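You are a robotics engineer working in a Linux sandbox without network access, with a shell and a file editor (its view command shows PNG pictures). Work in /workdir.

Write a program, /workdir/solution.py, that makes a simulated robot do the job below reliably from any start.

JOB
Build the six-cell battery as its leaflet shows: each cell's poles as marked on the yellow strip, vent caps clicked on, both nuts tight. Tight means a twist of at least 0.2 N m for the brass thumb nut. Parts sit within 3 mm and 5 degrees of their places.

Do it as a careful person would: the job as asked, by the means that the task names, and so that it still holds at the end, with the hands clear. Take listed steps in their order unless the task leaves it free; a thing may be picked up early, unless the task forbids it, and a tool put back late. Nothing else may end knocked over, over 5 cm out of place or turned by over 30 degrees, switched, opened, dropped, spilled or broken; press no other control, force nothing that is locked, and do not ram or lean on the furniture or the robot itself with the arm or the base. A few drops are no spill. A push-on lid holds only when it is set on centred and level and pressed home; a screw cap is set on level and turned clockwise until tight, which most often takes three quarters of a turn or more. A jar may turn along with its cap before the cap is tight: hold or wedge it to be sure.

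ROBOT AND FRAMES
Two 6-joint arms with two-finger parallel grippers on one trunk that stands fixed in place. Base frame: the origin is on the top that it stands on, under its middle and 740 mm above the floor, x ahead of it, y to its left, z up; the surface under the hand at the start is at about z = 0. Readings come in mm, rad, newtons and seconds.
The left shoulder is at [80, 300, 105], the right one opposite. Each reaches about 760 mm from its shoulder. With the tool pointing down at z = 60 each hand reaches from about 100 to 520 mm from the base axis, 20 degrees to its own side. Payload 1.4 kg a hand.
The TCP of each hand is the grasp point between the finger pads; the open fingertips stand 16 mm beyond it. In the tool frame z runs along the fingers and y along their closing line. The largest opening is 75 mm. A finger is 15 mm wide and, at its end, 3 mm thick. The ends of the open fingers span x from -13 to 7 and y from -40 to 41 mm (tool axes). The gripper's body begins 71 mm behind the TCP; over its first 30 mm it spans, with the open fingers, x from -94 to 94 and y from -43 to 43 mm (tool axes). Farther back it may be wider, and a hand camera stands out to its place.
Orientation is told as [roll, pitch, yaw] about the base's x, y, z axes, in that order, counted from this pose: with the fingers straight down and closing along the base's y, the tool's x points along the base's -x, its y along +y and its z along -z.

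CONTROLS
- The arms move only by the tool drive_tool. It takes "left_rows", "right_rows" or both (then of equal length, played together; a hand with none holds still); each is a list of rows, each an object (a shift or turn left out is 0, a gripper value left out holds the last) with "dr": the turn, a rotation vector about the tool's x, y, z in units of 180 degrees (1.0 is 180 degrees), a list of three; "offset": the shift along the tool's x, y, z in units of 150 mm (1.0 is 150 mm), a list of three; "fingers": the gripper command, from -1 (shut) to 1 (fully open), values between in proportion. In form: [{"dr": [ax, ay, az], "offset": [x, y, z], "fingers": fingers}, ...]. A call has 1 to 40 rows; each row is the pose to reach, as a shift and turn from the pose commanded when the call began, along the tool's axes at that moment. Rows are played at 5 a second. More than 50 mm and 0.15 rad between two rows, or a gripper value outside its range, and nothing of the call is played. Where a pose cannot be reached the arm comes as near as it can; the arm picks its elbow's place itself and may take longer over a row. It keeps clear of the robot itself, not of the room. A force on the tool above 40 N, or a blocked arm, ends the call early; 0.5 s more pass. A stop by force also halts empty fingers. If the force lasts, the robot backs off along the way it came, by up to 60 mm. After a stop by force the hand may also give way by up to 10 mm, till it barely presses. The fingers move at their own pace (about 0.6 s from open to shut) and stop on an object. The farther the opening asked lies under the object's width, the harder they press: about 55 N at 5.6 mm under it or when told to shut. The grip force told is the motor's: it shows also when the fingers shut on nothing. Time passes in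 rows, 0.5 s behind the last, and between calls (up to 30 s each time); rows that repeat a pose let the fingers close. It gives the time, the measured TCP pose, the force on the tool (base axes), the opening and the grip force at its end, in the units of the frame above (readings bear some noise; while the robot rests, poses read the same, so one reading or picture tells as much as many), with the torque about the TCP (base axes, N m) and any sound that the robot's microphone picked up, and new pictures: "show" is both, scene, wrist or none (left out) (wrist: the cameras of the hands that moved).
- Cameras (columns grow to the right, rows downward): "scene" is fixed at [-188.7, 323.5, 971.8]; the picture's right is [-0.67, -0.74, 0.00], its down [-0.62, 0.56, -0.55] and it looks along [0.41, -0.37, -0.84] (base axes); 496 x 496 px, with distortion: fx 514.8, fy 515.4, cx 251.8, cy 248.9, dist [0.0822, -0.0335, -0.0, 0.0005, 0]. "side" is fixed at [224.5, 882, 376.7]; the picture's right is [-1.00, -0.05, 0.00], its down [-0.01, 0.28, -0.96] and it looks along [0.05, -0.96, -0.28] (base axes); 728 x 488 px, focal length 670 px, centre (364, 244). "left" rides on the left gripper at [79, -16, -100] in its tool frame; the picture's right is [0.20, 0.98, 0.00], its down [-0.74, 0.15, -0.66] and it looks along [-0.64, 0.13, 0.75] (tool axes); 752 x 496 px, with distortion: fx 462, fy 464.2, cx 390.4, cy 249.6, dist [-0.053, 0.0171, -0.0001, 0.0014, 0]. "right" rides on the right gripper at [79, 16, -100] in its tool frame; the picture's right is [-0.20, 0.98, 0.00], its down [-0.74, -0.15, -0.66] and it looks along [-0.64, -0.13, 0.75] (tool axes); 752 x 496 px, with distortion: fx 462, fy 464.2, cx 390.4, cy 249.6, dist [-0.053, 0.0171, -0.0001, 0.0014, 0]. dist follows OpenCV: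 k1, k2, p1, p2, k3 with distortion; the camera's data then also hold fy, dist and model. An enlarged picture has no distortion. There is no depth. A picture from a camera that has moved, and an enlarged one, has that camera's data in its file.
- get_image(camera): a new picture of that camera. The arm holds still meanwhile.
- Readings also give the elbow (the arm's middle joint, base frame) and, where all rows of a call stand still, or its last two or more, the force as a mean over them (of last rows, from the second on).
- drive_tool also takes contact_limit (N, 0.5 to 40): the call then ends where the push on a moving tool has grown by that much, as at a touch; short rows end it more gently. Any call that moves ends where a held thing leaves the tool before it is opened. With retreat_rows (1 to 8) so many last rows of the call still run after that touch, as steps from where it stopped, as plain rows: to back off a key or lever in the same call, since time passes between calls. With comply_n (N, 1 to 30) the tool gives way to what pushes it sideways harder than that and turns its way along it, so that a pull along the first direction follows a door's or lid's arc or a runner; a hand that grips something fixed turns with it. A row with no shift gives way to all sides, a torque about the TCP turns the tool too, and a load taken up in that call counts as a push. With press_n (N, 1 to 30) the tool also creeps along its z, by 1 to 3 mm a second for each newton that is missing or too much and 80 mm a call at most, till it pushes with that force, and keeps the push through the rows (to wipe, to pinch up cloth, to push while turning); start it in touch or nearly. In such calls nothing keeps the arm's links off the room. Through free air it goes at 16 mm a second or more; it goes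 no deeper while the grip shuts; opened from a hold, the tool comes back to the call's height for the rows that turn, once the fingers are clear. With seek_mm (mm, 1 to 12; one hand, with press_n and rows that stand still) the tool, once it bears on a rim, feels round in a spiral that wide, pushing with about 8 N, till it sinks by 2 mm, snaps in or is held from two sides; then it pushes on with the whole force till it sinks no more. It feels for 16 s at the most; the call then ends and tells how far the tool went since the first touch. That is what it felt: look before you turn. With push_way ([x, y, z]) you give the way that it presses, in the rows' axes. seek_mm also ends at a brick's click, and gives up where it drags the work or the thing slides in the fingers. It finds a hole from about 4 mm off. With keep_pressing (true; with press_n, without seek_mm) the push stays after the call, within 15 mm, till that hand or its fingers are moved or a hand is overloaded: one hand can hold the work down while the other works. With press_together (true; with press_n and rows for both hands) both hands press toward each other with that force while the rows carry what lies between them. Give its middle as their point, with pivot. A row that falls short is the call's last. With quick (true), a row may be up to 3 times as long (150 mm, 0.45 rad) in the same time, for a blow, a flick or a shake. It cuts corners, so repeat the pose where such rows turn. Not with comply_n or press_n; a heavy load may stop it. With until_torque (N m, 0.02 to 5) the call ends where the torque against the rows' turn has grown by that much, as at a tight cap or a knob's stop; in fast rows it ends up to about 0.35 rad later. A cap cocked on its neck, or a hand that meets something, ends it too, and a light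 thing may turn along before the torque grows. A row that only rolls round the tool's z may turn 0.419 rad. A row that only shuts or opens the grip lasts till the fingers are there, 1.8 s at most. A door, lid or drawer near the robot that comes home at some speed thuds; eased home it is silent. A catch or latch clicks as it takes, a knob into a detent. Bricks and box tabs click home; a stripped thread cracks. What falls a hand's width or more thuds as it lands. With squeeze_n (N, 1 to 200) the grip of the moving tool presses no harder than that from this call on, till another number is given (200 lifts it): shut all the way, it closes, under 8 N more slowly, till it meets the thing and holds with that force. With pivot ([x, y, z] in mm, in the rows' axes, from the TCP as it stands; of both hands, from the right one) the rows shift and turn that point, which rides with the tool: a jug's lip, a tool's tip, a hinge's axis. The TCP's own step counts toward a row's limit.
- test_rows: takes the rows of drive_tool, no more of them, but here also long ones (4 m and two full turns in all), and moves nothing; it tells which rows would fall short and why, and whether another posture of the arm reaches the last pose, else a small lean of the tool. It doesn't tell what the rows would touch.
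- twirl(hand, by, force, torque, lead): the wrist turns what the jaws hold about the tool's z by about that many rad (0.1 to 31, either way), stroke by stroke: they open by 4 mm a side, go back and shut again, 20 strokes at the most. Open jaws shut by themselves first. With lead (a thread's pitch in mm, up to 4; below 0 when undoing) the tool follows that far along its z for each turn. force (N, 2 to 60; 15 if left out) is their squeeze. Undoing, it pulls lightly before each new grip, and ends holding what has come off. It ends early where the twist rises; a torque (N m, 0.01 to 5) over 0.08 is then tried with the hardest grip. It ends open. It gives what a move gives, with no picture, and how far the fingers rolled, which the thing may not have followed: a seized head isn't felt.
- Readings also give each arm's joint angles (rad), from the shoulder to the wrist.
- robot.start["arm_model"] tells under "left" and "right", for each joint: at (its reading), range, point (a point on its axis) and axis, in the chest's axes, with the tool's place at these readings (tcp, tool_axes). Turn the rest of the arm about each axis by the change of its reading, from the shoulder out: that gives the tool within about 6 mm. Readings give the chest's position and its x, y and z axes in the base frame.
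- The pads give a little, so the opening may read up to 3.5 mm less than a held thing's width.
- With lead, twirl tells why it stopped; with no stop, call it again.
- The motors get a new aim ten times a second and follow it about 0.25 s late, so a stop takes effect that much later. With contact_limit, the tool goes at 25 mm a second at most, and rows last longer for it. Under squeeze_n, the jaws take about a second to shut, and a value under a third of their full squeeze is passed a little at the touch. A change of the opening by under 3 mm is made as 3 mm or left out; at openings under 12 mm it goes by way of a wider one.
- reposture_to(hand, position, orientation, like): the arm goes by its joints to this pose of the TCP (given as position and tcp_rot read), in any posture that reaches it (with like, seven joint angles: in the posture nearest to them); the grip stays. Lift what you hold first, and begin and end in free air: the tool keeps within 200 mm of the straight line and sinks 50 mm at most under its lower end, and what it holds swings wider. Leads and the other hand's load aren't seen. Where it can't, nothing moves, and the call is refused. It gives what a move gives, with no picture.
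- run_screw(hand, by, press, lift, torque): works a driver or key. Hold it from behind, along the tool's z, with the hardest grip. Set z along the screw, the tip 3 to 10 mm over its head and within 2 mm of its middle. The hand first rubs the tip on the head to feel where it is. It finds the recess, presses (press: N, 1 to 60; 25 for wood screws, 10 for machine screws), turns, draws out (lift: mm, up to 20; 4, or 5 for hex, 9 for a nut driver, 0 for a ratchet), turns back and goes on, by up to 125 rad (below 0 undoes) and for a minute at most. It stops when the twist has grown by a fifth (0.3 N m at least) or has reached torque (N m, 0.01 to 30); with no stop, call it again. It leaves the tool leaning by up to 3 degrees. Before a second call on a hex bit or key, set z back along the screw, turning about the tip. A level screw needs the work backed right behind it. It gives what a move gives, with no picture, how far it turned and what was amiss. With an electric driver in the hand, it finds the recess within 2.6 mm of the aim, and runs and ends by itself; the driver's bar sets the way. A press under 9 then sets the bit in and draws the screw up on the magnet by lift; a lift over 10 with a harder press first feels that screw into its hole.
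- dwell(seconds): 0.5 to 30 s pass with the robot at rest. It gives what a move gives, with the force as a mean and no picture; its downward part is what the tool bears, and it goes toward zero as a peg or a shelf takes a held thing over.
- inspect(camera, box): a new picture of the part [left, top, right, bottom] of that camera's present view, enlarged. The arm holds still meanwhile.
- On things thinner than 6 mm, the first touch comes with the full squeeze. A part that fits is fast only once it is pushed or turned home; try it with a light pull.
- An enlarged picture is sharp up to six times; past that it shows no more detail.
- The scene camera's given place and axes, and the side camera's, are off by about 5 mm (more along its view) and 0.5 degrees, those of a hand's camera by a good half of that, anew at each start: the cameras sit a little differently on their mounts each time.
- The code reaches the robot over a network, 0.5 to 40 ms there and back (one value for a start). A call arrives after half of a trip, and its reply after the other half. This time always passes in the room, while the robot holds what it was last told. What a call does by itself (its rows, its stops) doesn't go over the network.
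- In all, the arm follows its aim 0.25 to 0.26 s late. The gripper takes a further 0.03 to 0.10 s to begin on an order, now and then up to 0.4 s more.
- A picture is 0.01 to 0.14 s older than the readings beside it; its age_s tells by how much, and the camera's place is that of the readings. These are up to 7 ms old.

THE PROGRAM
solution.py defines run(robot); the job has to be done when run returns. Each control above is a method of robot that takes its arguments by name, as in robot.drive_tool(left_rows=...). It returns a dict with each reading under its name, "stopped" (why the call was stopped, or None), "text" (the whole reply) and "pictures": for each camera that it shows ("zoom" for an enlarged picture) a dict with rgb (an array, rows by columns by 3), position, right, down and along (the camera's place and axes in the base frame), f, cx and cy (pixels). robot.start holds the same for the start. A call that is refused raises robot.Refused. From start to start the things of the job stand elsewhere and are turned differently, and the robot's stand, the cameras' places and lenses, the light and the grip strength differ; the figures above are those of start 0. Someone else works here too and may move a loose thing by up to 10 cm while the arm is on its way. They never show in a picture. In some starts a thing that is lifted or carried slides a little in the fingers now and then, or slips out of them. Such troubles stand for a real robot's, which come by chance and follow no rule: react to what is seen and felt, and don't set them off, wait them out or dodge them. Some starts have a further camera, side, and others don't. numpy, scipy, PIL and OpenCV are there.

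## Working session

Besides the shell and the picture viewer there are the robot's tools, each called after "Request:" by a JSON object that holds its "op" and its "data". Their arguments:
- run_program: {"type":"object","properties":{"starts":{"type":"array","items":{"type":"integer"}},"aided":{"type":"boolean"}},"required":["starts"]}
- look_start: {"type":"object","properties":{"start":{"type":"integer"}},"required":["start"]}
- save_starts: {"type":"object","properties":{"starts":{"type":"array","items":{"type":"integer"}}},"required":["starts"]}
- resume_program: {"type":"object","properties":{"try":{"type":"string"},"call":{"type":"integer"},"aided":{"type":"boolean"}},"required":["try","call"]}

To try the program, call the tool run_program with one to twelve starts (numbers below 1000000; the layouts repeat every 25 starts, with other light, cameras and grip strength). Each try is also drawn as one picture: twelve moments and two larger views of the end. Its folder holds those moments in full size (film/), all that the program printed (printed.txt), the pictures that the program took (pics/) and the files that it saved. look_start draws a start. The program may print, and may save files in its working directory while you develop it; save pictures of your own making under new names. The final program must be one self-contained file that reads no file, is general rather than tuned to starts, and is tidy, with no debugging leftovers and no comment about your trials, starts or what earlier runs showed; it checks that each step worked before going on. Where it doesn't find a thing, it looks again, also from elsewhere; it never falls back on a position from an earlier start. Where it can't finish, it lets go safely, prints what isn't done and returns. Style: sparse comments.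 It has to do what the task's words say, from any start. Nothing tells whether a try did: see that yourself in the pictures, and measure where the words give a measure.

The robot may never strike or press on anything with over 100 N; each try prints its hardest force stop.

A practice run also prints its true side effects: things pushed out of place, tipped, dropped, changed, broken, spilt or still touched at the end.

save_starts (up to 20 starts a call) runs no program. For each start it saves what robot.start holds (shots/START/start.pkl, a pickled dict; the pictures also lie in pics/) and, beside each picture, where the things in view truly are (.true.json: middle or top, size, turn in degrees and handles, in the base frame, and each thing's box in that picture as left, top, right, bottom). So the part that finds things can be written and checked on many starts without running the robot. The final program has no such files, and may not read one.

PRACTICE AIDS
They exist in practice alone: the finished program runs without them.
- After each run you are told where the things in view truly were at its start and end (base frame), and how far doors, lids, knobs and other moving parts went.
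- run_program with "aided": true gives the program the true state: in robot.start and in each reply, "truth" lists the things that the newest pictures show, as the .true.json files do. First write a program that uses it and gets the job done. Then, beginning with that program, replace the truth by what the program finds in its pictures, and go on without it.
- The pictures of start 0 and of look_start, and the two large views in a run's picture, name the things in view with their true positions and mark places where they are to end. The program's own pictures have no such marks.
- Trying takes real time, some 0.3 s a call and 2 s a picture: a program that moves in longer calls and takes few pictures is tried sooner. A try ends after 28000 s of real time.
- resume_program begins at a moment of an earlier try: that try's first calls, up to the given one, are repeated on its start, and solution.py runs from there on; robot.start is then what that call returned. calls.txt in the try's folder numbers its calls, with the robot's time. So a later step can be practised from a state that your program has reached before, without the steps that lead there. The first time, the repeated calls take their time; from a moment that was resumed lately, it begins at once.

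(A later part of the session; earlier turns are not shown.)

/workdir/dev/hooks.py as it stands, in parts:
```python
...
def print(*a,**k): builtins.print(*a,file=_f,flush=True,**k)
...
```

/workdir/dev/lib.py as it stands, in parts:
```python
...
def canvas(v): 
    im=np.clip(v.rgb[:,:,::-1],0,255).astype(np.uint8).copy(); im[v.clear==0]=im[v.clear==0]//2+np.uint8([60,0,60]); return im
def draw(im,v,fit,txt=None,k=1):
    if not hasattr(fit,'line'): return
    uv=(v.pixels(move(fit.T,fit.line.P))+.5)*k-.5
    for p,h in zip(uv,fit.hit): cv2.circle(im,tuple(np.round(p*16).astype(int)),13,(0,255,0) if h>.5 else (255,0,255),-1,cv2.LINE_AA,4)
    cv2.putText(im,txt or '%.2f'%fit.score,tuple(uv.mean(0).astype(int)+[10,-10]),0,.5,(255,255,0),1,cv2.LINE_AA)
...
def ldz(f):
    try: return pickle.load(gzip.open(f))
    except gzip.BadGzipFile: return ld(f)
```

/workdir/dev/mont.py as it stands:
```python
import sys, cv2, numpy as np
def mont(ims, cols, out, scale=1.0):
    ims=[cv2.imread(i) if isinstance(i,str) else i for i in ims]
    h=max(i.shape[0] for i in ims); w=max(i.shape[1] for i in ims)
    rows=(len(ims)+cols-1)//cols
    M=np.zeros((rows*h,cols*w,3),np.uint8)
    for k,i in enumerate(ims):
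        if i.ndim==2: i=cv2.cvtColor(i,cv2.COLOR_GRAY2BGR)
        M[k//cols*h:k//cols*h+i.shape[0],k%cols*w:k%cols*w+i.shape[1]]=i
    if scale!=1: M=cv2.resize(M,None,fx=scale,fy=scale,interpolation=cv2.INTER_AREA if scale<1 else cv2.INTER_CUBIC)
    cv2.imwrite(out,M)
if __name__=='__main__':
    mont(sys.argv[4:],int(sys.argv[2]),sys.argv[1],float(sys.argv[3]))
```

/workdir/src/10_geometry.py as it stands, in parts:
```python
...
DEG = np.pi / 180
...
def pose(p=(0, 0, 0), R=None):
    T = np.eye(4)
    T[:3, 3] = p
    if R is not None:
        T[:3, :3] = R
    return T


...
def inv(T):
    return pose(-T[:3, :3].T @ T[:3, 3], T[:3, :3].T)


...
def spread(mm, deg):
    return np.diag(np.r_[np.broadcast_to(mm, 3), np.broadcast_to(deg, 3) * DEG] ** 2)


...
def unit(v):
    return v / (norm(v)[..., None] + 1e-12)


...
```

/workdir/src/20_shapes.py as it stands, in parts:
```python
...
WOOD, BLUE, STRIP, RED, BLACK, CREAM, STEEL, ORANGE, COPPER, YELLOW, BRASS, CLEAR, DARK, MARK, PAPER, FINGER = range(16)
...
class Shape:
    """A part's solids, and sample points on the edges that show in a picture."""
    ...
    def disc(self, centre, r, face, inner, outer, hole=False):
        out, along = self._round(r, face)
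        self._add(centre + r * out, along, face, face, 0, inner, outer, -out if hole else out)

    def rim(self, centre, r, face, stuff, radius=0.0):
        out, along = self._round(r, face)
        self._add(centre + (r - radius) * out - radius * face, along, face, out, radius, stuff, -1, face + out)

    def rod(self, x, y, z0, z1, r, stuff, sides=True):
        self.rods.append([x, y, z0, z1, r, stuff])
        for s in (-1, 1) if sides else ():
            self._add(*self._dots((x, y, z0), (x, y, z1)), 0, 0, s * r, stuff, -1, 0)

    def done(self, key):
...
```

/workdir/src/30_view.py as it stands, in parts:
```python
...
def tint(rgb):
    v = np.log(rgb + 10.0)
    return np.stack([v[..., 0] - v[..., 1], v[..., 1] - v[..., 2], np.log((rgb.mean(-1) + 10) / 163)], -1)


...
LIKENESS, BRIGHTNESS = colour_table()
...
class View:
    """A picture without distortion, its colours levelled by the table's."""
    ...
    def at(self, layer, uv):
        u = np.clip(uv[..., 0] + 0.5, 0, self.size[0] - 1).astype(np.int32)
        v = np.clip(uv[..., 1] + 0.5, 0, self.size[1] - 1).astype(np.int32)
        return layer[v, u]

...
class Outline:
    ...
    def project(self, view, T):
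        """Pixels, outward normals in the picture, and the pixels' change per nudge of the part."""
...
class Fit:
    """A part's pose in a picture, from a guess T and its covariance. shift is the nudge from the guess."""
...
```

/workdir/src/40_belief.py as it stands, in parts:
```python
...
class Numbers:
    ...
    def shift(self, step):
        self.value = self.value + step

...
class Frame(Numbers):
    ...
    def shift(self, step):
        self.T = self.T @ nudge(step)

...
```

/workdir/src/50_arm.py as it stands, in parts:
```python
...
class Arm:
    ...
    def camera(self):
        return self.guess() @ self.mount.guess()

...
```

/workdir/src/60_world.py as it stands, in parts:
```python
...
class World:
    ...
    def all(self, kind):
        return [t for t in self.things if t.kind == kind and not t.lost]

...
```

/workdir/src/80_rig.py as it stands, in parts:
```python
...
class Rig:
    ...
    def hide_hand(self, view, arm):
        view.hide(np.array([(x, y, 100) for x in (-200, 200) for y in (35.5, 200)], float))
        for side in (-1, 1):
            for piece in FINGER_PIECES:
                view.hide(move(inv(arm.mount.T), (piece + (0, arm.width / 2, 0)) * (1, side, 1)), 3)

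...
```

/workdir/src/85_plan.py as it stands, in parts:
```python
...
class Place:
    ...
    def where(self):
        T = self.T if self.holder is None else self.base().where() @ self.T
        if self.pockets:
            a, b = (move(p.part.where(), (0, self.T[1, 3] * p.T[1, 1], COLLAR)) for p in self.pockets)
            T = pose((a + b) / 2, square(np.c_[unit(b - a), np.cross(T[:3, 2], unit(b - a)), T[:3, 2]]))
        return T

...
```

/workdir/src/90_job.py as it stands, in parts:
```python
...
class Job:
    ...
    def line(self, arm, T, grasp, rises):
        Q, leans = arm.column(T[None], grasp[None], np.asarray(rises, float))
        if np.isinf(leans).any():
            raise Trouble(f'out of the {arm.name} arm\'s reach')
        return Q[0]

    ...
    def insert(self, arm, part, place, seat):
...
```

View /workdir/dev/m1.png

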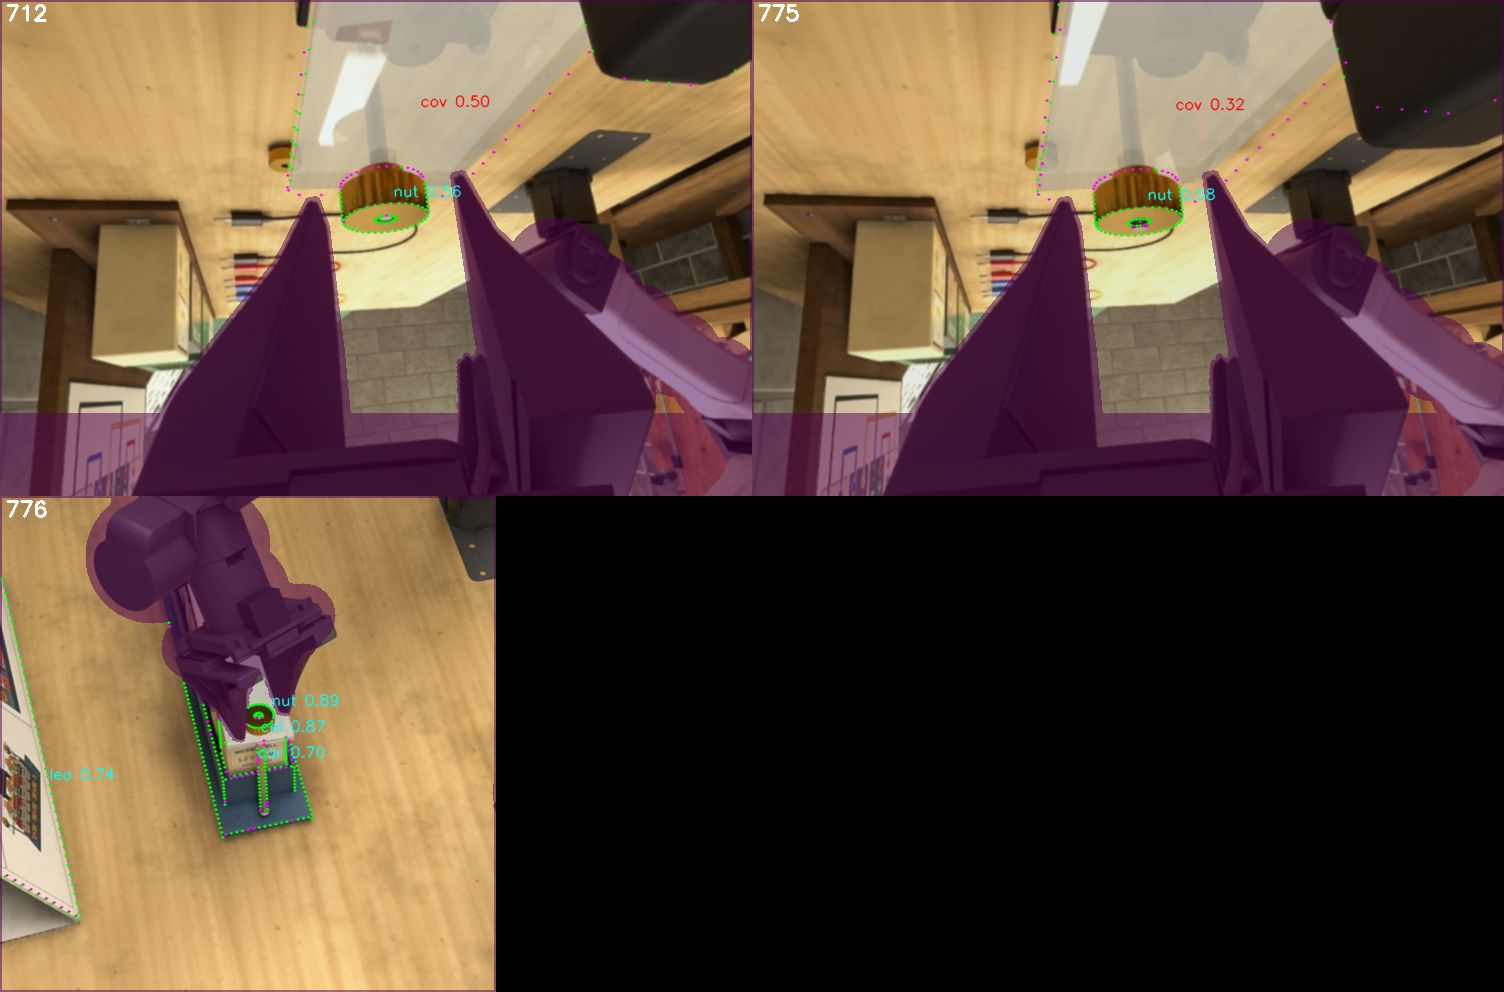

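```bash
cd /workdir && ls runs/018_start4/v*.jpg | tr '\n' ' ' | sed 's#runs/018_start4/##g'; echo; cat runs/018_start4/log.txt | head -60; python3 - <<'E'
import cv2,glob,numpy as np
fs=sorted(glob.glob('runs/018_start4/pics/*right.png'))
print(len(fs),fs[:14])
E
```

```text
v0543.jpg v0545.jpg v0551.jpg v0553.jpg v0555.jpg v0556.jpg v0562.jpg v0563.jpg v0568.jpg v0569.jpg v0572.jpg v0573.jpg v0576.jpg v0578.jpg v0582.jpg v0584.jpg v0586.jpg v0591.jpg v0595.jpg v0597.jpg v0600.jpg v0602.jpg v0608.jpg v0613.jpg v0618.jpg v0623.jpg v0628.jpg v0633.jpg v0638.jpg v0643.jpg v0648.jpg v0653.jpg v0658.jpg v0663.jpg v0668.jpg v0673.jpg 
ADVANCE 541 t=0 cpu=1 ['the cover'] scales [-0.5  0.9 11.5  2.3  0.6  9.5  0. ]
  choose 541-541 0.1s cost 1.3 right cover at [466. -66.] -> ['the cover']
   look 543 W car=72 cel=63 cel=83 cel=56 cov=76 cel=94 lin=93
   look 545 W car=54 cov=70 cel=72 cel=57
   settle 545 0 [-0.1 -0.3  1.6  0.1  0.1  0.1] -> [-0.1 -0.3  1.6  0.1  0.1  0.1] True
   settle 546 2 [-1.   0.5 -1.6 -0.1  0.5  0.1] -> [-0.7  0.3  0.1 -0.4  0.4  0.1] True
  hold 549-549 0.0s w 15.4 q [0.45 0.64 1.33 0.9  0.46 1.18]
   look 551 W car=71 cov=56 cel=54
  take 541-551 1.1s w 15.4 in hand [16.26  0.22 34.49] [-0.5  -0.   -0.86]
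   look 553 W car!0 cov=75 cel!77 cel!0 cel!0 cel!76 lin=77 nut!11 nut!22
   look 555 W cov=65 car!0 cel!0 cel!0
   look 556 S car=78 cov=58 cel=88 cel=64 cel=54 cel=53 cel=76 cel=48 lin!41 lin!0 lin=49 lin!0 lin!21 nut=87 cap!0 cap!0 cap!0 cap!0 cap!0 lea=95
   watch True sd [0.59 0.51 0.51] [0.19 0.21 0.19] rel [ 1.17  0.27 24.57] [ -1.01   0.86 179.85]
   settle 556 5 [-0.9  0.9 -1.7  1.  -1.2  0.2] -> [-0.6 -0.2 -1.1 -0.2  0.  -0.1] True
   look 562 W cov=82 car!0 cel!0 cel!0
   look 563 S car=76 cov=63 cel=83 cel=64 cel=68 cel=64 cel=57 cel=44 lin!19 lin!0 lin=53 lin!0 lin!20 nut=89 cap!0 cap!0 cap!0 cap!0 cap!0 lea=95
   watch True sd [0.59 0.53 0.51] [0.18 0.2  0.18] rel [-0.03  0.06 23.95] [  -0.86    1.19 -179.89]
   settle 563 0 [-0.6 -0.3 -1.1 -0.2  0.1 -0.1] -> [-0.6 -0.3 -1.1 -0.2  0.1 -0.1] True
   look 568 W cov=74 car!0 cel!0 cel!0
   look 569 S car=75 cov=50 cel=85 cel=62 cel!26 cel=42 cel=45 cel!44 lin!0 lin!0 lin!0 lin!0 lin!0 nut=89 cap!0 cap!0 cap!0 cap!0 cap!0 lea=96
   watch True sd [0.93 0.74 0.54] [0.23 0.26 0.31] rel [1.03 0.83 1.15] [ -0.05  -0.69 179.81]
  insert 556-569 1.9s the cover True off [1.33 1.15 0.44 0.19] rel [ 0.87 -1.    1.15] F [3.2 1.  0.6] q [0.49 0.15 1.53 1.18 0.45 1.14]
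   look 572 W car=71 cov=69 cel!0 cel!0
   look 573 S car=77 cov=58 cel=86 cel!72 cel!23 cel!66 cel=51 cel!55 lin!0 lin!0 lin!0 lin!0 lin!0 nut=89 cap!0 cap!0 cap!0 cap!0 cap!0 cap!0 lea=95
   watch True sd [0.8  0.47 0.51] [0.24 0.25 0.25] rel [0.71 0.7  0.83] [ -0.12   0.07 179.85]
  check 571-574 0.9s the cover off [0.99 0.83 0.09 0.15] rel [0.71 0.7  0.83]
ADVANCE 574 t=835 cpu=7 ['thumb nut 1', 'thumb nut 2'] scales [-1.2  0.5 11.3  2.5  0.1  9.2  0. ]
  choose 574-574 0.6s cost 3.3 right nut at [266.  78.] -> ['thumb nut 1', 'thumb nut 2']
   look 576 W car=61 cel=67 cel=74 cel=56 cel=84 cel!0 nut=64
   look 578 W car=77 cel!0 cel!0 nut=55
   settle 578 0 [ 0.9 -0.2  1.1 -0.2 -0.2 -0.1] -> [ 0.9 -0.2  1.1 -0.2 -0.2 -0.1] True
   settle 579 0 [ 0.4 -0.9 -0.6 -0.2 -0.1 -0.1] -> [ 0.4 -0.9 -0.6 -0.2 -0.1 -0.1] True
  hold 580-580 0.0s w 24.1 q [ 1.23  0.53  1.57  0.78 -0.57 -1.08]
   look 582 W car=46 cel=70 nut=49
  take 574-582 1.3s w 24.1 in hand [ 7.73 -0.05 21.2 ] [-0.56  0.   -0.83]
   look 584 W cov=81 nut=46 lin!0 nut=84 cap!0 nut!13
   look 586 W cov=88 nut=55 nut=71
   watch False sd [1.04 0.51 0.52] [0.49 0.38 2.14] rel [-0.27  0.58 21.02] [ -0.46   0.07 179.9 ]
   settle 586 4 [-1.  -0.6 -3.1  0.7 -0.5  0.1] -> [-0.4  0.3  0.2  1.  -0.8  0.2] True
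   look 591 W cov=84 nut=45 nut=92
   watch True sd [0.98 0.48 0.48] [0.37 0.3  2.14] rel [ 0.7  -0.16 17.77] [ -0.91   0.63 179.78]
   settle 591 0 [-0.3  0.4  0.2  1.  -0.8  0.2] -> [-0.3  0.4  0.2  1.  -0.8  0.2] True
NUT on stud [ 0.72 12.87  1.48  0.  ] [-0.3  0.6  5.2] [0.03 0.04 0.01]
   look 595 W cov=91 nut=48 lin!0 cel!0
   watch True sd [0.94 0.48 0.46] [0.32 0.28 2.14] rel [ 0.45 -0.1  13.77] [ -1.73   1.51 179.49]
[] [ 0.46 13.77  1.47  0.  ]
first stroke 115
   look 597 W car=91 cov=68 cel=69 nut=59
   watch False sd [0.9  0.36 0.45] [0.3  0.27 2.13] rel [-1.17 -2.14  6.28] [-0.99  2.25 69.96]
[] [2.44 6.28 2.31 0.  ] [-0.8 -4.4 -3.6] 0.10282099159675734 24.1
   look 600 W car=83 cov=68 cel=59 nut=67
   watch True sd [0.83 0.37 0.54] [0.48 0.41 2.18] rel [-1.14 -2.13  7.33] [-0.4   1.75 70.15]
[] [2.41 7.33 1.68 0.  ]
stroke 7 103 131 140
   look 602 W cov=68 nut=65 nut=84
   watch True sd [0.43 0.33 0.32] [0.33 0.31 2.06] rel [ 0.05 -0.06  5.73] [-0.28  1.11 70.07]
STROKE 0 605 w 25.2 25.2 15.1 torque 0.02 0.09 [-1.1 -3.9 -0.3] lag [  9.  25. -24.  25.  -8. -19.]
   look 608 W cov=52 cel!0 nut=49 cap!0
   watch True sd [0.4  0.33 0.37] [0.27 0.27 1.98] rel [0.22 0.02 5.09] [-0.27  0.89 70.37]
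[] [([354.0, -104.0, 72.0], -88.0)] [0.22 5.09 0.87 0.  ]
32 ['runs/018_start4/pics/599_right.png', 'runs/018_start4/pics/602_right.png', 'runs/018_start4/pics/608_right.png', 'runs/018_start4/pics/610_right.png', 'runs/018_start4/pics/612_right.png', 'runs/018_start4/pics/619_right.png', 'runs/018_start4/pics/625_right.png', 'runs/018_start4/pics/629_right.png', 'runs/018_start4/pics/633_right.png', 'runs/018_start4/pics/635_right.png', 'runs/018_start4/pics/640_right.png', 'runs/018_start4/pics/642_right.png', 'runs/018_start4/pics/644_right.png', 'runs/018_start4/pics/649_right.png']
```

```bash
cd /workdir && python3 - <<'E'
import cv2,glob,numpy as np,sys
sys.path.insert(0,'dev')
from mont import mont
ims=[]
for n in (578,582,586,591,595,597,602,673):
    im=cv2.imread('runs/018_start4/v%04d.jpg'%n)
    ims.append(cv2.resize(im[90:290,280:480],None,fx=2,fy=2,interpolation=cv2.INTER_CUBIC))
fs=sorted(glob.glob('runs/018_start4/pics/*right.png'))
for f in (fs[1],fs[4],fs[6],fs[-1]):
    im=cv2.imread(f); ims.append(cv2.resize(im[130:263,318:451],(400,400),interpolation=cv2.INTER_CUBIC))
mont(ims,4,'dev/m1.png',1)
E
```

```text
(no output)
```

View /workdir/dev/m1.png

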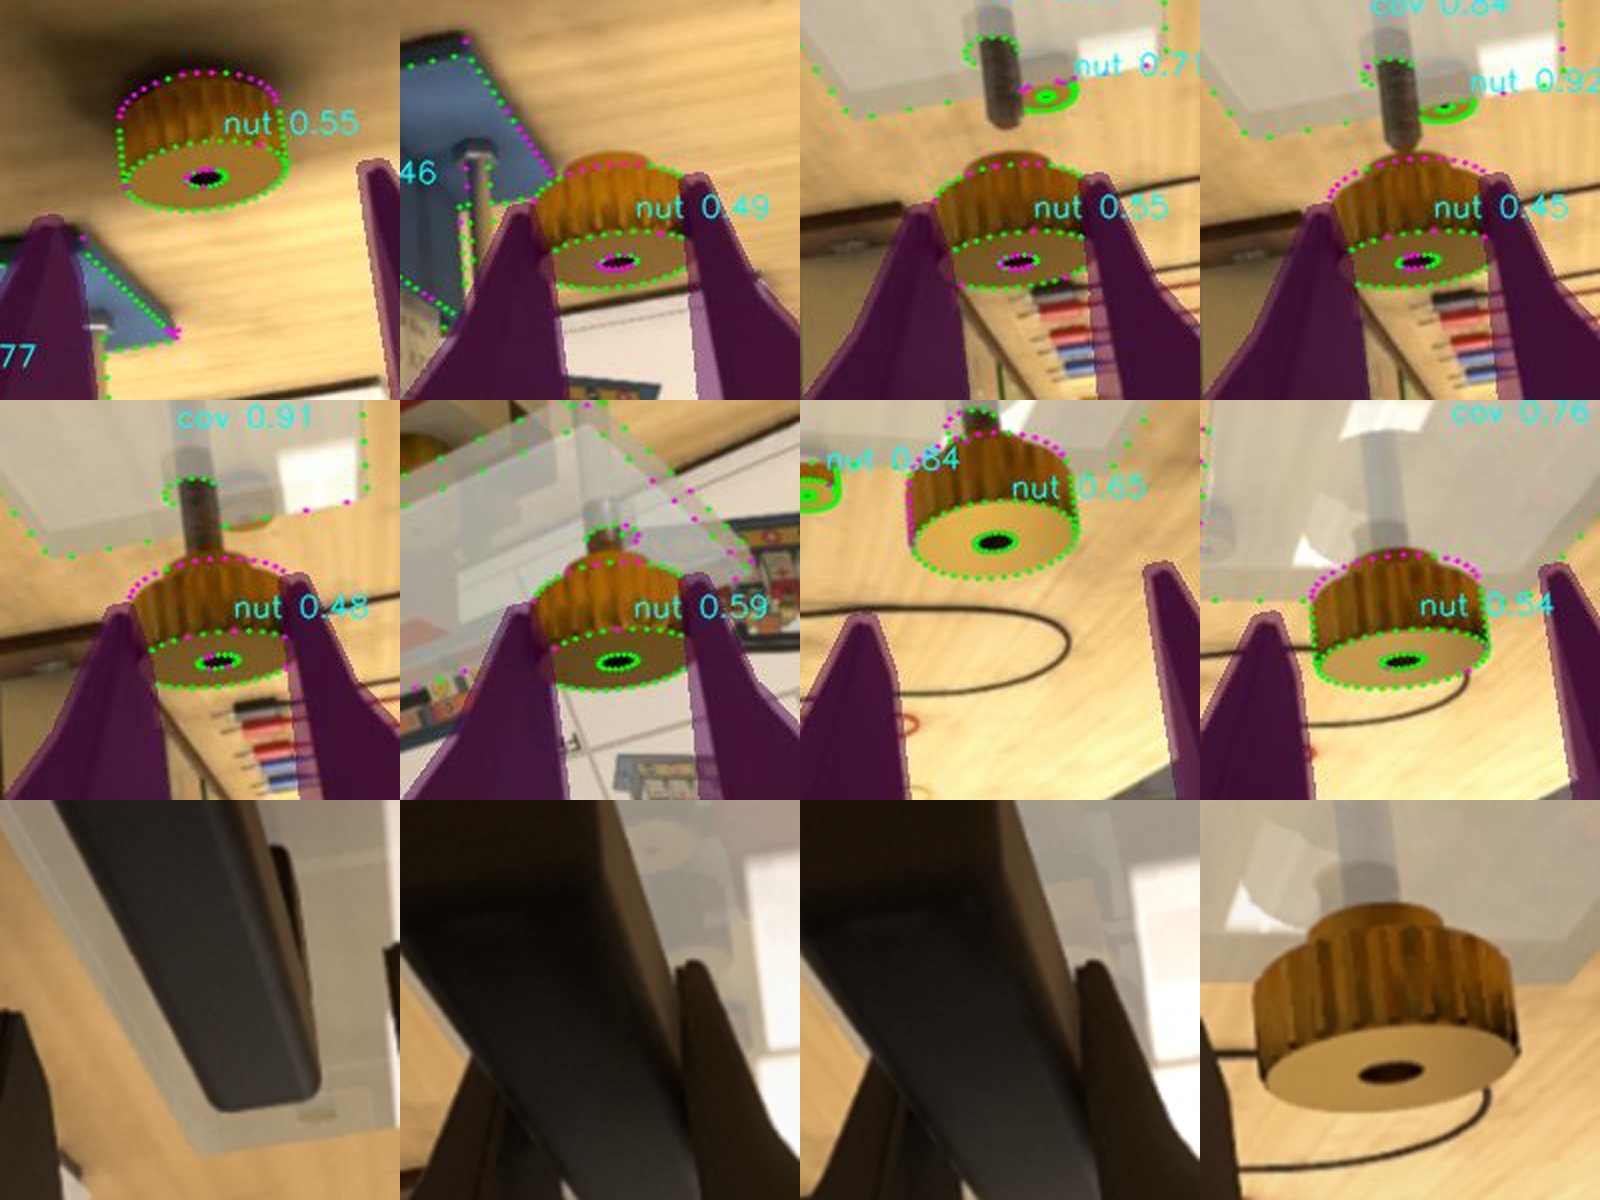

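```bash
cd /workdir && cat dev/lib.py dev/why.py; ls runs/018_start4/pics | grep png | tr '\n' ' '; grep -n get_image runs/018_start4/calls.txt | tail -32 | head -20 | cut -c1-100
```

```text
import sys,glob,pickle,time,os
sys.path.insert(0,'/workdir/dev')
_upto=os.environ.get('UPTO','99')
for _f in sorted(glob.glob('/workdir/src/*.py')):
    if os.path.basename(_f)[:2]<=_upto: exec(compile(open(_f).read(),_f,'exec'))
from mont import mont
np.set_printoptions(precision=2,suppress=True,linewidth=170)
def ld(f): return pickle.load(open(f,'rb'))
KIND={'blue cell carrier':'carrier','wet cell':'cell','cell link':'link','vent cap':'cap','clear cover':'cover'}
def truth(tr): return [(KIND.get(t['name'],'nut'),flat(*t['centre'][:2],t['yaw']*DEG)) for t in tr]
def canvas(v): 
    im=np.clip(v.rgb[:,:,::-1],0,255).astype(np.uint8).copy(); im[v.clear==0]=im[v.clear==0]//2+np.uint8([60,0,60]); return im
def draw(im,v,fit,txt=None,k=1):
    if not hasattr(fit,'line'): return
    uv=(v.pixels(move(fit.T,fit.line.P))+.5)*k-.5
    for p,h in zip(uv,fit.hit): cv2.circle(im,tuple(np.round(p*16).astype(int)),13,(0,255,0) if h>.5 else (255,0,255),-1,cv2.LINE_AA,4)
    cv2.putText(im,txt or '%.2f'%fit.score,tuple(uv.mean(0).astype(int)+[10,-10]),0,.5,(255,255,0),1,cv2.LINE_AA)
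import types,gzip
_m=types.ModuleType('sol'); sys.modules['sol']=_m; _m.__dict__.update(globals())
def ldz(f):
    try: return pickle.load(gzip.open(f))
    except gzip.BadGzipFile: return ld(f)
from lib import *
def why(job,arm,kind,T,entry=0.,skip=None):
    P=job.planner; grips,rises=GRIPS[kind],P.rises(kind,entry); names=['own','table','walls','clutter','other','pole']
    for s,S in enumerate(grips.turns):
        for g,G in enumerate(grips.poses):
            q,room=arm.solve(T@S@G)
            if room<-.05: continue
            Q,le=arm.column((T@S)[None],G[None],rises); load=move(inv(G),SHAPES[kind].bulk); load=np.where((rises>entry+3)[:,None,None],load,-arm.chain.TIP*.8)
            gp=job.space.gaps(arm,Q[0],grips.widths[g]+P.spare,load,skip).min(0); k=gp.argmin()
            print(arm.name,s,'w',grips.widths[g],'th %.0f'%-np.degrees(np.arcsin(G[2,0])),'room %.2f'%room,q,'lean',(le[0]/DEG).round(),'gap %.1f'%gp[k],names[k] if k<6 else k)
def mkjob(f):
    o,n=ldz(f)
    if isinstance(o,Job): return o
    rig=o; job=Job.__new__(Job); job.rig=rig; job.world,job.space,job.belief=rig.world,rig.space,rig.belief; job.planner=Planner(rig); return job
if __name__=='__main__':
    job=mkjob(sys.argv[1]); p=np.array(sys.argv[3:5],float); t=min(job.world.all(sys.argv[2]),key=lambda t:norm(t.where()[:2,3]-p)); print(t.where()[:3,3],[x.where()[:3,3] for x in job.world.all('leaflet')])
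    for a in job.rig.arms: why(job,a,t.kind,t.where(),skip=t)
599_right.png 602_right.png 608_right.png 610_right.png 612_right.png 613_zoom.png 619_right.png 620_zoom.png 625_right.png 626_zoom.png 629_right.png 630_zoom.png 633_right.png 635_right.png 640_right.png 642_right.png 644_right.png 649_right.png 653_right.png 655_right.png 658_right.png 660_right.png 667_right.png 672_right.png 677_right.png 683_right.png 688_right.png 693_right.png 698_right.png 704_right.png 709_right.png 714_right.png 719_right.png 725_right.png 730_right.png 735_right.png 543:543 800.8 s get_image
545:545 803.8 s get_image
551:551 810.3 s get_image
553:553 813.5 s get_image
555:555 816.6 s get_image
562:562 822.2 s get_image
568:568 828.7 s get_image
572:572 832.4 s get_image
576:576 840.6 s get_image
578:578 844.0 s get_image
582:582 848.6 s get_image
584:584 853.2 s get_image
586:586 855.6 s get_image
591:591 859.5 s get_image
595:595 863.5 s get_image
597:597 870.8 s get_image
600:600 874.6 s get_image
602:602 882.6 s get_image
608:608 899.1 s get_image
613:613 914.0 s get_image
```

```bash
cd /workdir && export OMP_NUM_THREADS=1 && cat > dev/t17.py <<'E'
from lib import *
import json
from PIL import Image
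job,n=ldz('/workdir/runs/018_start4/end.pkl'); rig=job.rig; arm=rig.arms[1]
def vw(k):
    j=json.load(open('/workdir/runs/018_start4/pics/%d_right.json'%k)); j['rgb']=np.array(Image.open('/workdir/runs/018_start4/pics/%d_right.png'%k).convert('RGB'))
    return View(j,rig.woods['right'])
nut=[t for t in job.world.all('nut') if t.holder][0]
z=unit(np.array([-.56,0,-.83])); held=inv(arm.mount.T)@pose((7.73,-.05,21.2),np.c_[np.cross(Y,z),Y,z])
on=inv(arm.camera().T)@nut.where()
S=[]
for k in (640,642,644,649,653,655,667,683,709,735):
    v=vw(k); arm.width=24.1 if k<660 else 42; rig.hide_hand(v,arm); S.append((v,held if k<660 else on))
def mk(r=12.8,rt=12.5,rb=12.5,zb=5,rc=7,hole=3.1,collar=True):
    s = Shape(1.5)
    s.rod(0, 0, zb+.5, 15.5, r, BRASS)
    s.rod(0, 0, 0, zb+.5, rc, BRASS, collar)
    s.rim((0, 0, 16), rt, Z, BRASS)
    s.rim((0, 0, zb), rb, -Z, BRASS)
    if collar: s.rim((0, 0, 0), rc, -Z, BRASS)
    s.disc((0, 0, 16), hole, Z, DARK, BRASS)
    return s.done((0, 0, 11))
def sc(**k):
    s=mk(**k); F=[Fit(v,s,T,spread(1.5,2)) for v,T in S]; return np.mean([f.score for f in F]),F
if __name__=='__main__':
    p=dict(r=12.8,rt=12.5,rb=12.5,zb=6,rc=6.7,hole=3.1); best=sc(**p)[0]; print(sc(collar=False)[0],best)
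    for it in range(3):
        for k in p:
            for d in (-.4,-.2,.2,.4):
                q=dict(p); q[k]+=d; s=sc(**q)[0]
                if s>best+.002: best,p=s,q
        print(best,p)
    _,F=sc(**p); ims=[]
    for (v,T),f in zip(S,F):
        im=cv2.resize(canvas(v),None,fx=3,fy=3,interpolation=cv2.INTER_CUBIC); draw(im,v,f,k=3); ims.append(im[400:800,950:1350]); print(f.shift[:3],f.T[:3,3]-T[:3,3])
    mont(ims,4,'/workdir/dev/m1.png',1)
E
cd dev && python3 t17.py
```

```text
0.479684668972378 0.5636011949324964
0.6078301041031577 {'r': 12.8, 'rt': 12.1, 'rb': 13.1, 'zb': 6, 'rc': 6.9, 'hole': 3.1}
0.651577282473297 {'r': 12.4, 'rt': 12.7, 'rb': 13.299999999999999, 'zb': 6, 'rc': 7.1000000000000005, 'hole': 3.5}
0.6654922123010409 {'r': 12.4, 'rt': 13.1, 'rb': 13.499999999999998, 'zb': 6, 'rc': 7.1000000000000005, 'hole': 3.5}
[ 6.3  -0.46 -2.63] [ 0.33 -0.89  6.78]
[ 6.74 -0.56 -2.88] [ 0.28 -1.    7.27]
[ 6.79 -0.58 -2.79] [ 0.28 -0.9   7.3 ]
[ 6.96 -0.61 -2.99] [ 0.25 -1.05  7.53]
[ 6.64 -0.59 -2.89] [ 0.23 -1.03  7.18]
[ 6.92 -0.63 -2.81] [ 0.24 -0.88  7.44]
[-4.31  3.82 -3.64] [ 0.8  -2.11  6.43]
[-4.36  4.63 -2.73] [ 0.45 -1.01  6.83]
[-5.06  2.54 -2.42] [ 2.28 -1.24  5.58]
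[-3.88  5.11 -2.12] [-0.15 -0.32  6.75]
```

View /workdir/dev/m1.png

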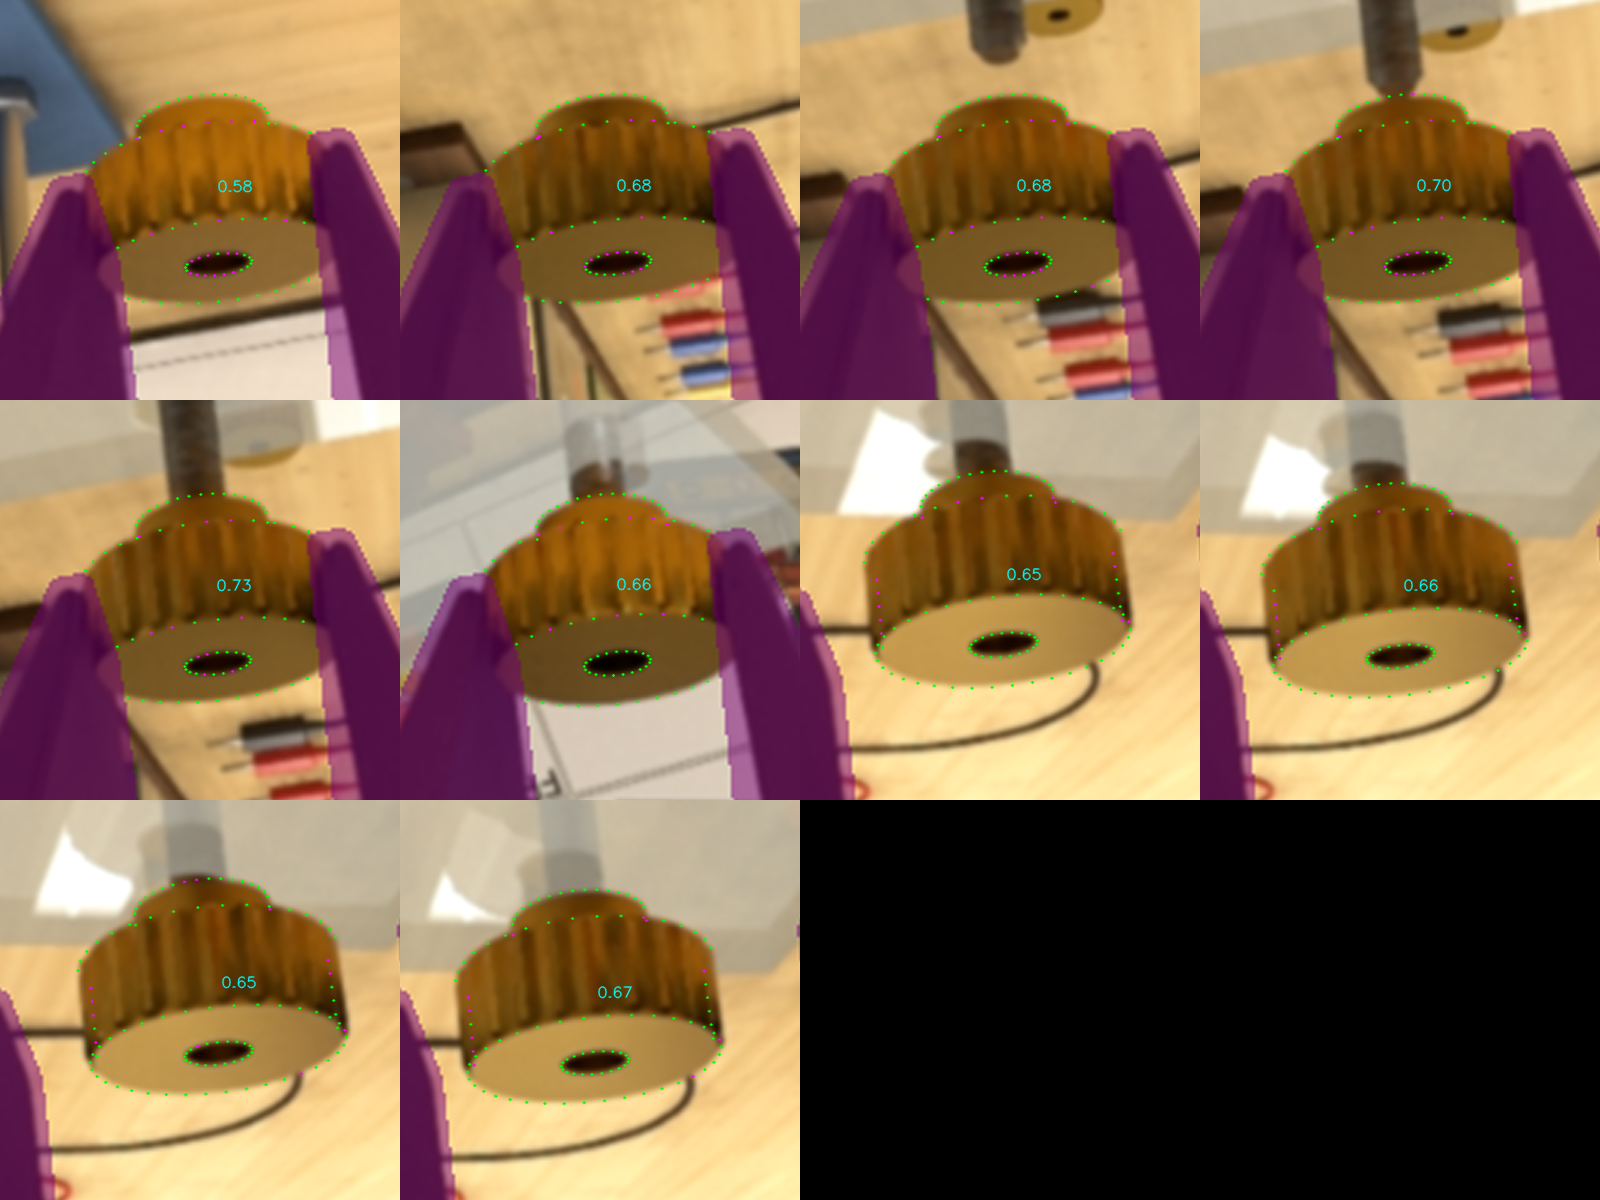

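```bash
cd /workdir && export OMP_NUM_THREADS=1 && grep -h -i -A12 '"brass thumb nut"' shots/4/pics/*scene*.true.json | tr -d '\n ' | cut -c1-300; echo; cat > dev/t18.py <<'E'
from t17 import *
def mk(r=12.7,rt=12.4,rb=12.7,zb=6.4,rc=6.75,hole=3.25,zc=.6,top=16):
    s = Shape(1.5)
    s.rod(0, 0, zb+.3, 15.3, r, BRASS)
    s.rod(0, 0, zc, zb+.5, rc, BRASS)
    s.rim((0, 0, top), rt, Z, BRASS)
    s.rim((0, 0, zb), rb, -Z, BRASS)
    s.rim((0, 0, zc), rc, -Z, BRASS)
    s.disc((0, 0, top), hole, Z, DARK, BRASS)
    return s.done((0, 0, 11))
def sc(**k):
    s=mk(**k); F=[Fit(v,s,T,spread(2.5,1.5)) for v,T in S]; return np.mean([f.score for f in F]),F
p=dict(rt=12.4,rb=12.7,zb=6.4,rc=6.75,hole=3.25,zc=.6); best=sc(**p)[0]; print(best)
for it in range(3):
    for k in p:
        for d in (-.3,-.15,.15,.3):
            q=dict(p); q[k]+=d; s=sc(**q)[0]
            if s>best+.003: best,p=s,q
    print(best,p)
_,F=sc(**p); ims=[]
for (v,T),f in zip(S,F):
    im=cv2.resize(canvas(v),None,fx=3,fy=3,interpolation=cv2.INTER_CUBIC); draw(im,v,f,k=3); ims.append(im[400:800,950:1350]); print(f.shift[3:]/DEG,f.T[:3,3]-T[:3,3],(arm.mount.T@f.T)[:3,3])
    uv,n,_=f.line.project(v,f.T); t=tint(v.at(v.rgb,uv-2.5*n))[f.line.inner==BRASS]; print('   ',np.percentile(t,[10,50,90],axis=0).T.ravel(), LIKENESS[BRASS][v.at(v.code,uv-2.5*n)][f.line.inner==BRASS].mean())
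mont(ims[2:],4,'/workdir/dev/m1.png',1)
v=S[2][0]; print(tint(v.rgb[138:150:3,377:388:3]))
v=S[3][0]; print(tint(v.rgb[138:160:4,374:388:3]))
E
cd dev && python3 t18.py
```

```text
0.6785377447697845
0.6969755574305555 {'rt': 12.700000000000001, 'rb': 12.7, 'zb': 6.4, 'rc': 6.75, 'hole': 3.4, 'zc': 1.05}
0.7026271535162725 {'rt': 12.4, 'rb': 12.7, 'zb': 6.4, 'rc': 6.75, 'hole': 3.4, 'zc': 1.05}
0.7026271535162725 {'rt': 12.4, 'rb': 12.7, 'zb': 6.4, 'rc': 6.75, 'hole': 3.4, 'zc': 1.05}
[-0.17  0.15  0.  ] [ 0.26 -0.69  1.18] [ 7.43  0.15 22.55]
    [ 0.28  0.46  0.49  0.61  1.54  1.8  -0.81 -0.49 -0.4 ] 0.62613785
[ 0.08  0.06 -0.01] [ 0.26 -0.73  1.07] [ 7.54  0.17 22.49]
    [ 0.28  0.4   0.48  0.72  1.27  1.55 -1.18 -0.73 -0.54] 0.89207435
[ 0.03  0.04 -0.01] [ 0.27 -0.7   0.94] [ 7.59  0.19 22.37]
    [ 0.27  0.43  0.51  0.73  1.33  1.62 -1.2  -0.69 -0.54] 0.86618704
[ 0.05  0.17 -0.01] [ 0.25 -0.75  1.14] [ 7.5   0.15 22.55]
    [ 0.28  0.42  0.5   0.73  1.31  1.61 -1.06 -0.68 -0.54] 0.8722369
[-0.03  0.18 -0.01] [ 0.25 -0.72  0.92] [ 7.62  0.17 22.37]
    [ 0.28  0.42  0.49  0.74  1.31  1.64 -1.1  -0.68 -0.55] 0.86392367
[-0.04 -1.44  0.  ] [ 0.28 -0.59  1.12] [ 7.4   0.16 22.43]
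    [ 0.28  0.45  0.49  0.64  1.32  1.67 -0.96 -0.67 -0.47] 0.79344
[0.12 0.15 0.  ] [ 0.85 -1.75 -0.33] [11.43 -0.41 20.6 ]
    [ 0.24  0.4   0.48  0.6   1.19  1.52 -1.08 -0.65 -0.08] 0.7809608
[-0.02 -0.2   0.06] [ 0.51 -0.69  0.14] [10.41 -0.96 20.25]
    [ 0.23  0.4   0.48  0.59  1.14  1.48 -1.09 -0.62 -0.08] 0.75247437
[-0.17 -0.3  -0.01] [ 2.28 -0.85 -1.33] [11.12  1.   19.26]
    [ 0.23  0.42  0.48  0.58  1.14  1.45 -1.04 -0.62 -0.08] 0.7645392
[ 0.09 -0.23 -0.03] [-0.09  0.   -0.17] [10.22 -1.61 19.57]
    [ 0.23  0.41  0.48  0.59  1.14  1.48 -1.12 -0.62 -0.09] 0.7577567
[[[ 0.14  0.22 -0.88]
  [ 0.2   0.25 -1.12]
  [ 0.26  0.25 -1.13]
  [ 0.23  0.26 -1.12]]

 [[ 0.16  0.23 -0.82]
  [ 0.22  0.3  -1.03]
  [ 0.22  0.29 -1.02]
  [ 0.22  0.24 -0.98]]

 [[ 0.12  0.19 -0.73]
  [ 0.15  0.23 -0.87]
  [ 0.17  0.23 -0.87]
  [ 0.18  0.28 -0.91]]

 [[ 0.11  0.18 -0.69]
  [ 0.14  0.23 -0.84]
  [ 0.18  0.24 -0.85]
  [ 0.19  0.3  -0.89]]]
[[[ 0.12  0.18 -0.76]
  [ 0.15  0.22 -0.99]
  [ 0.17  0.24 -0.98]
  [ 0.14  0.22 -0.71]
  [ 0.14  0.21 -0.61]]

 [[ 0.11  0.2  -0.86]
  [ 0.18  0.25 -1.02]
  [ 0.3   0.36 -1.07]
  [ 0.25  0.38 -0.94]
  [ 0.16  0.27 -0.81]]

 [[ 0.12  0.2  -0.79]
  [ 0.19  0.25 -0.95]
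  [ 0.25  0.36 -0.98]
  [ 0.25  0.37 -0.93]
  [ 0.17  0.27 -0.8 ]]

 [[ 0.13  0.22 -0.8 ]
  [ 0.18  0.25 -0.97]
  [ 0.27  0.38 -1.07]
  [ 0.28  0.38 -0.9 ]
  [ 0.21  0.3  -0.75]]

 [[ 0.17  0.26 -0.78]
  [ 0.22  0.28 -0.92]
  [ 0.26  0.33 -1.01]
  [ 0.31  0.39 -0.99]
  [ 0.26  0.35 -0.8 ]]

 [[ 0.14  0.23 -0.64]
  [ 0.14  0.19 -0.65]
  [ 0.24  0.32 -0.93]
  [ 0.29  0.36 -0.92]
  [ 0.21  0.28 -0.75]]]
```

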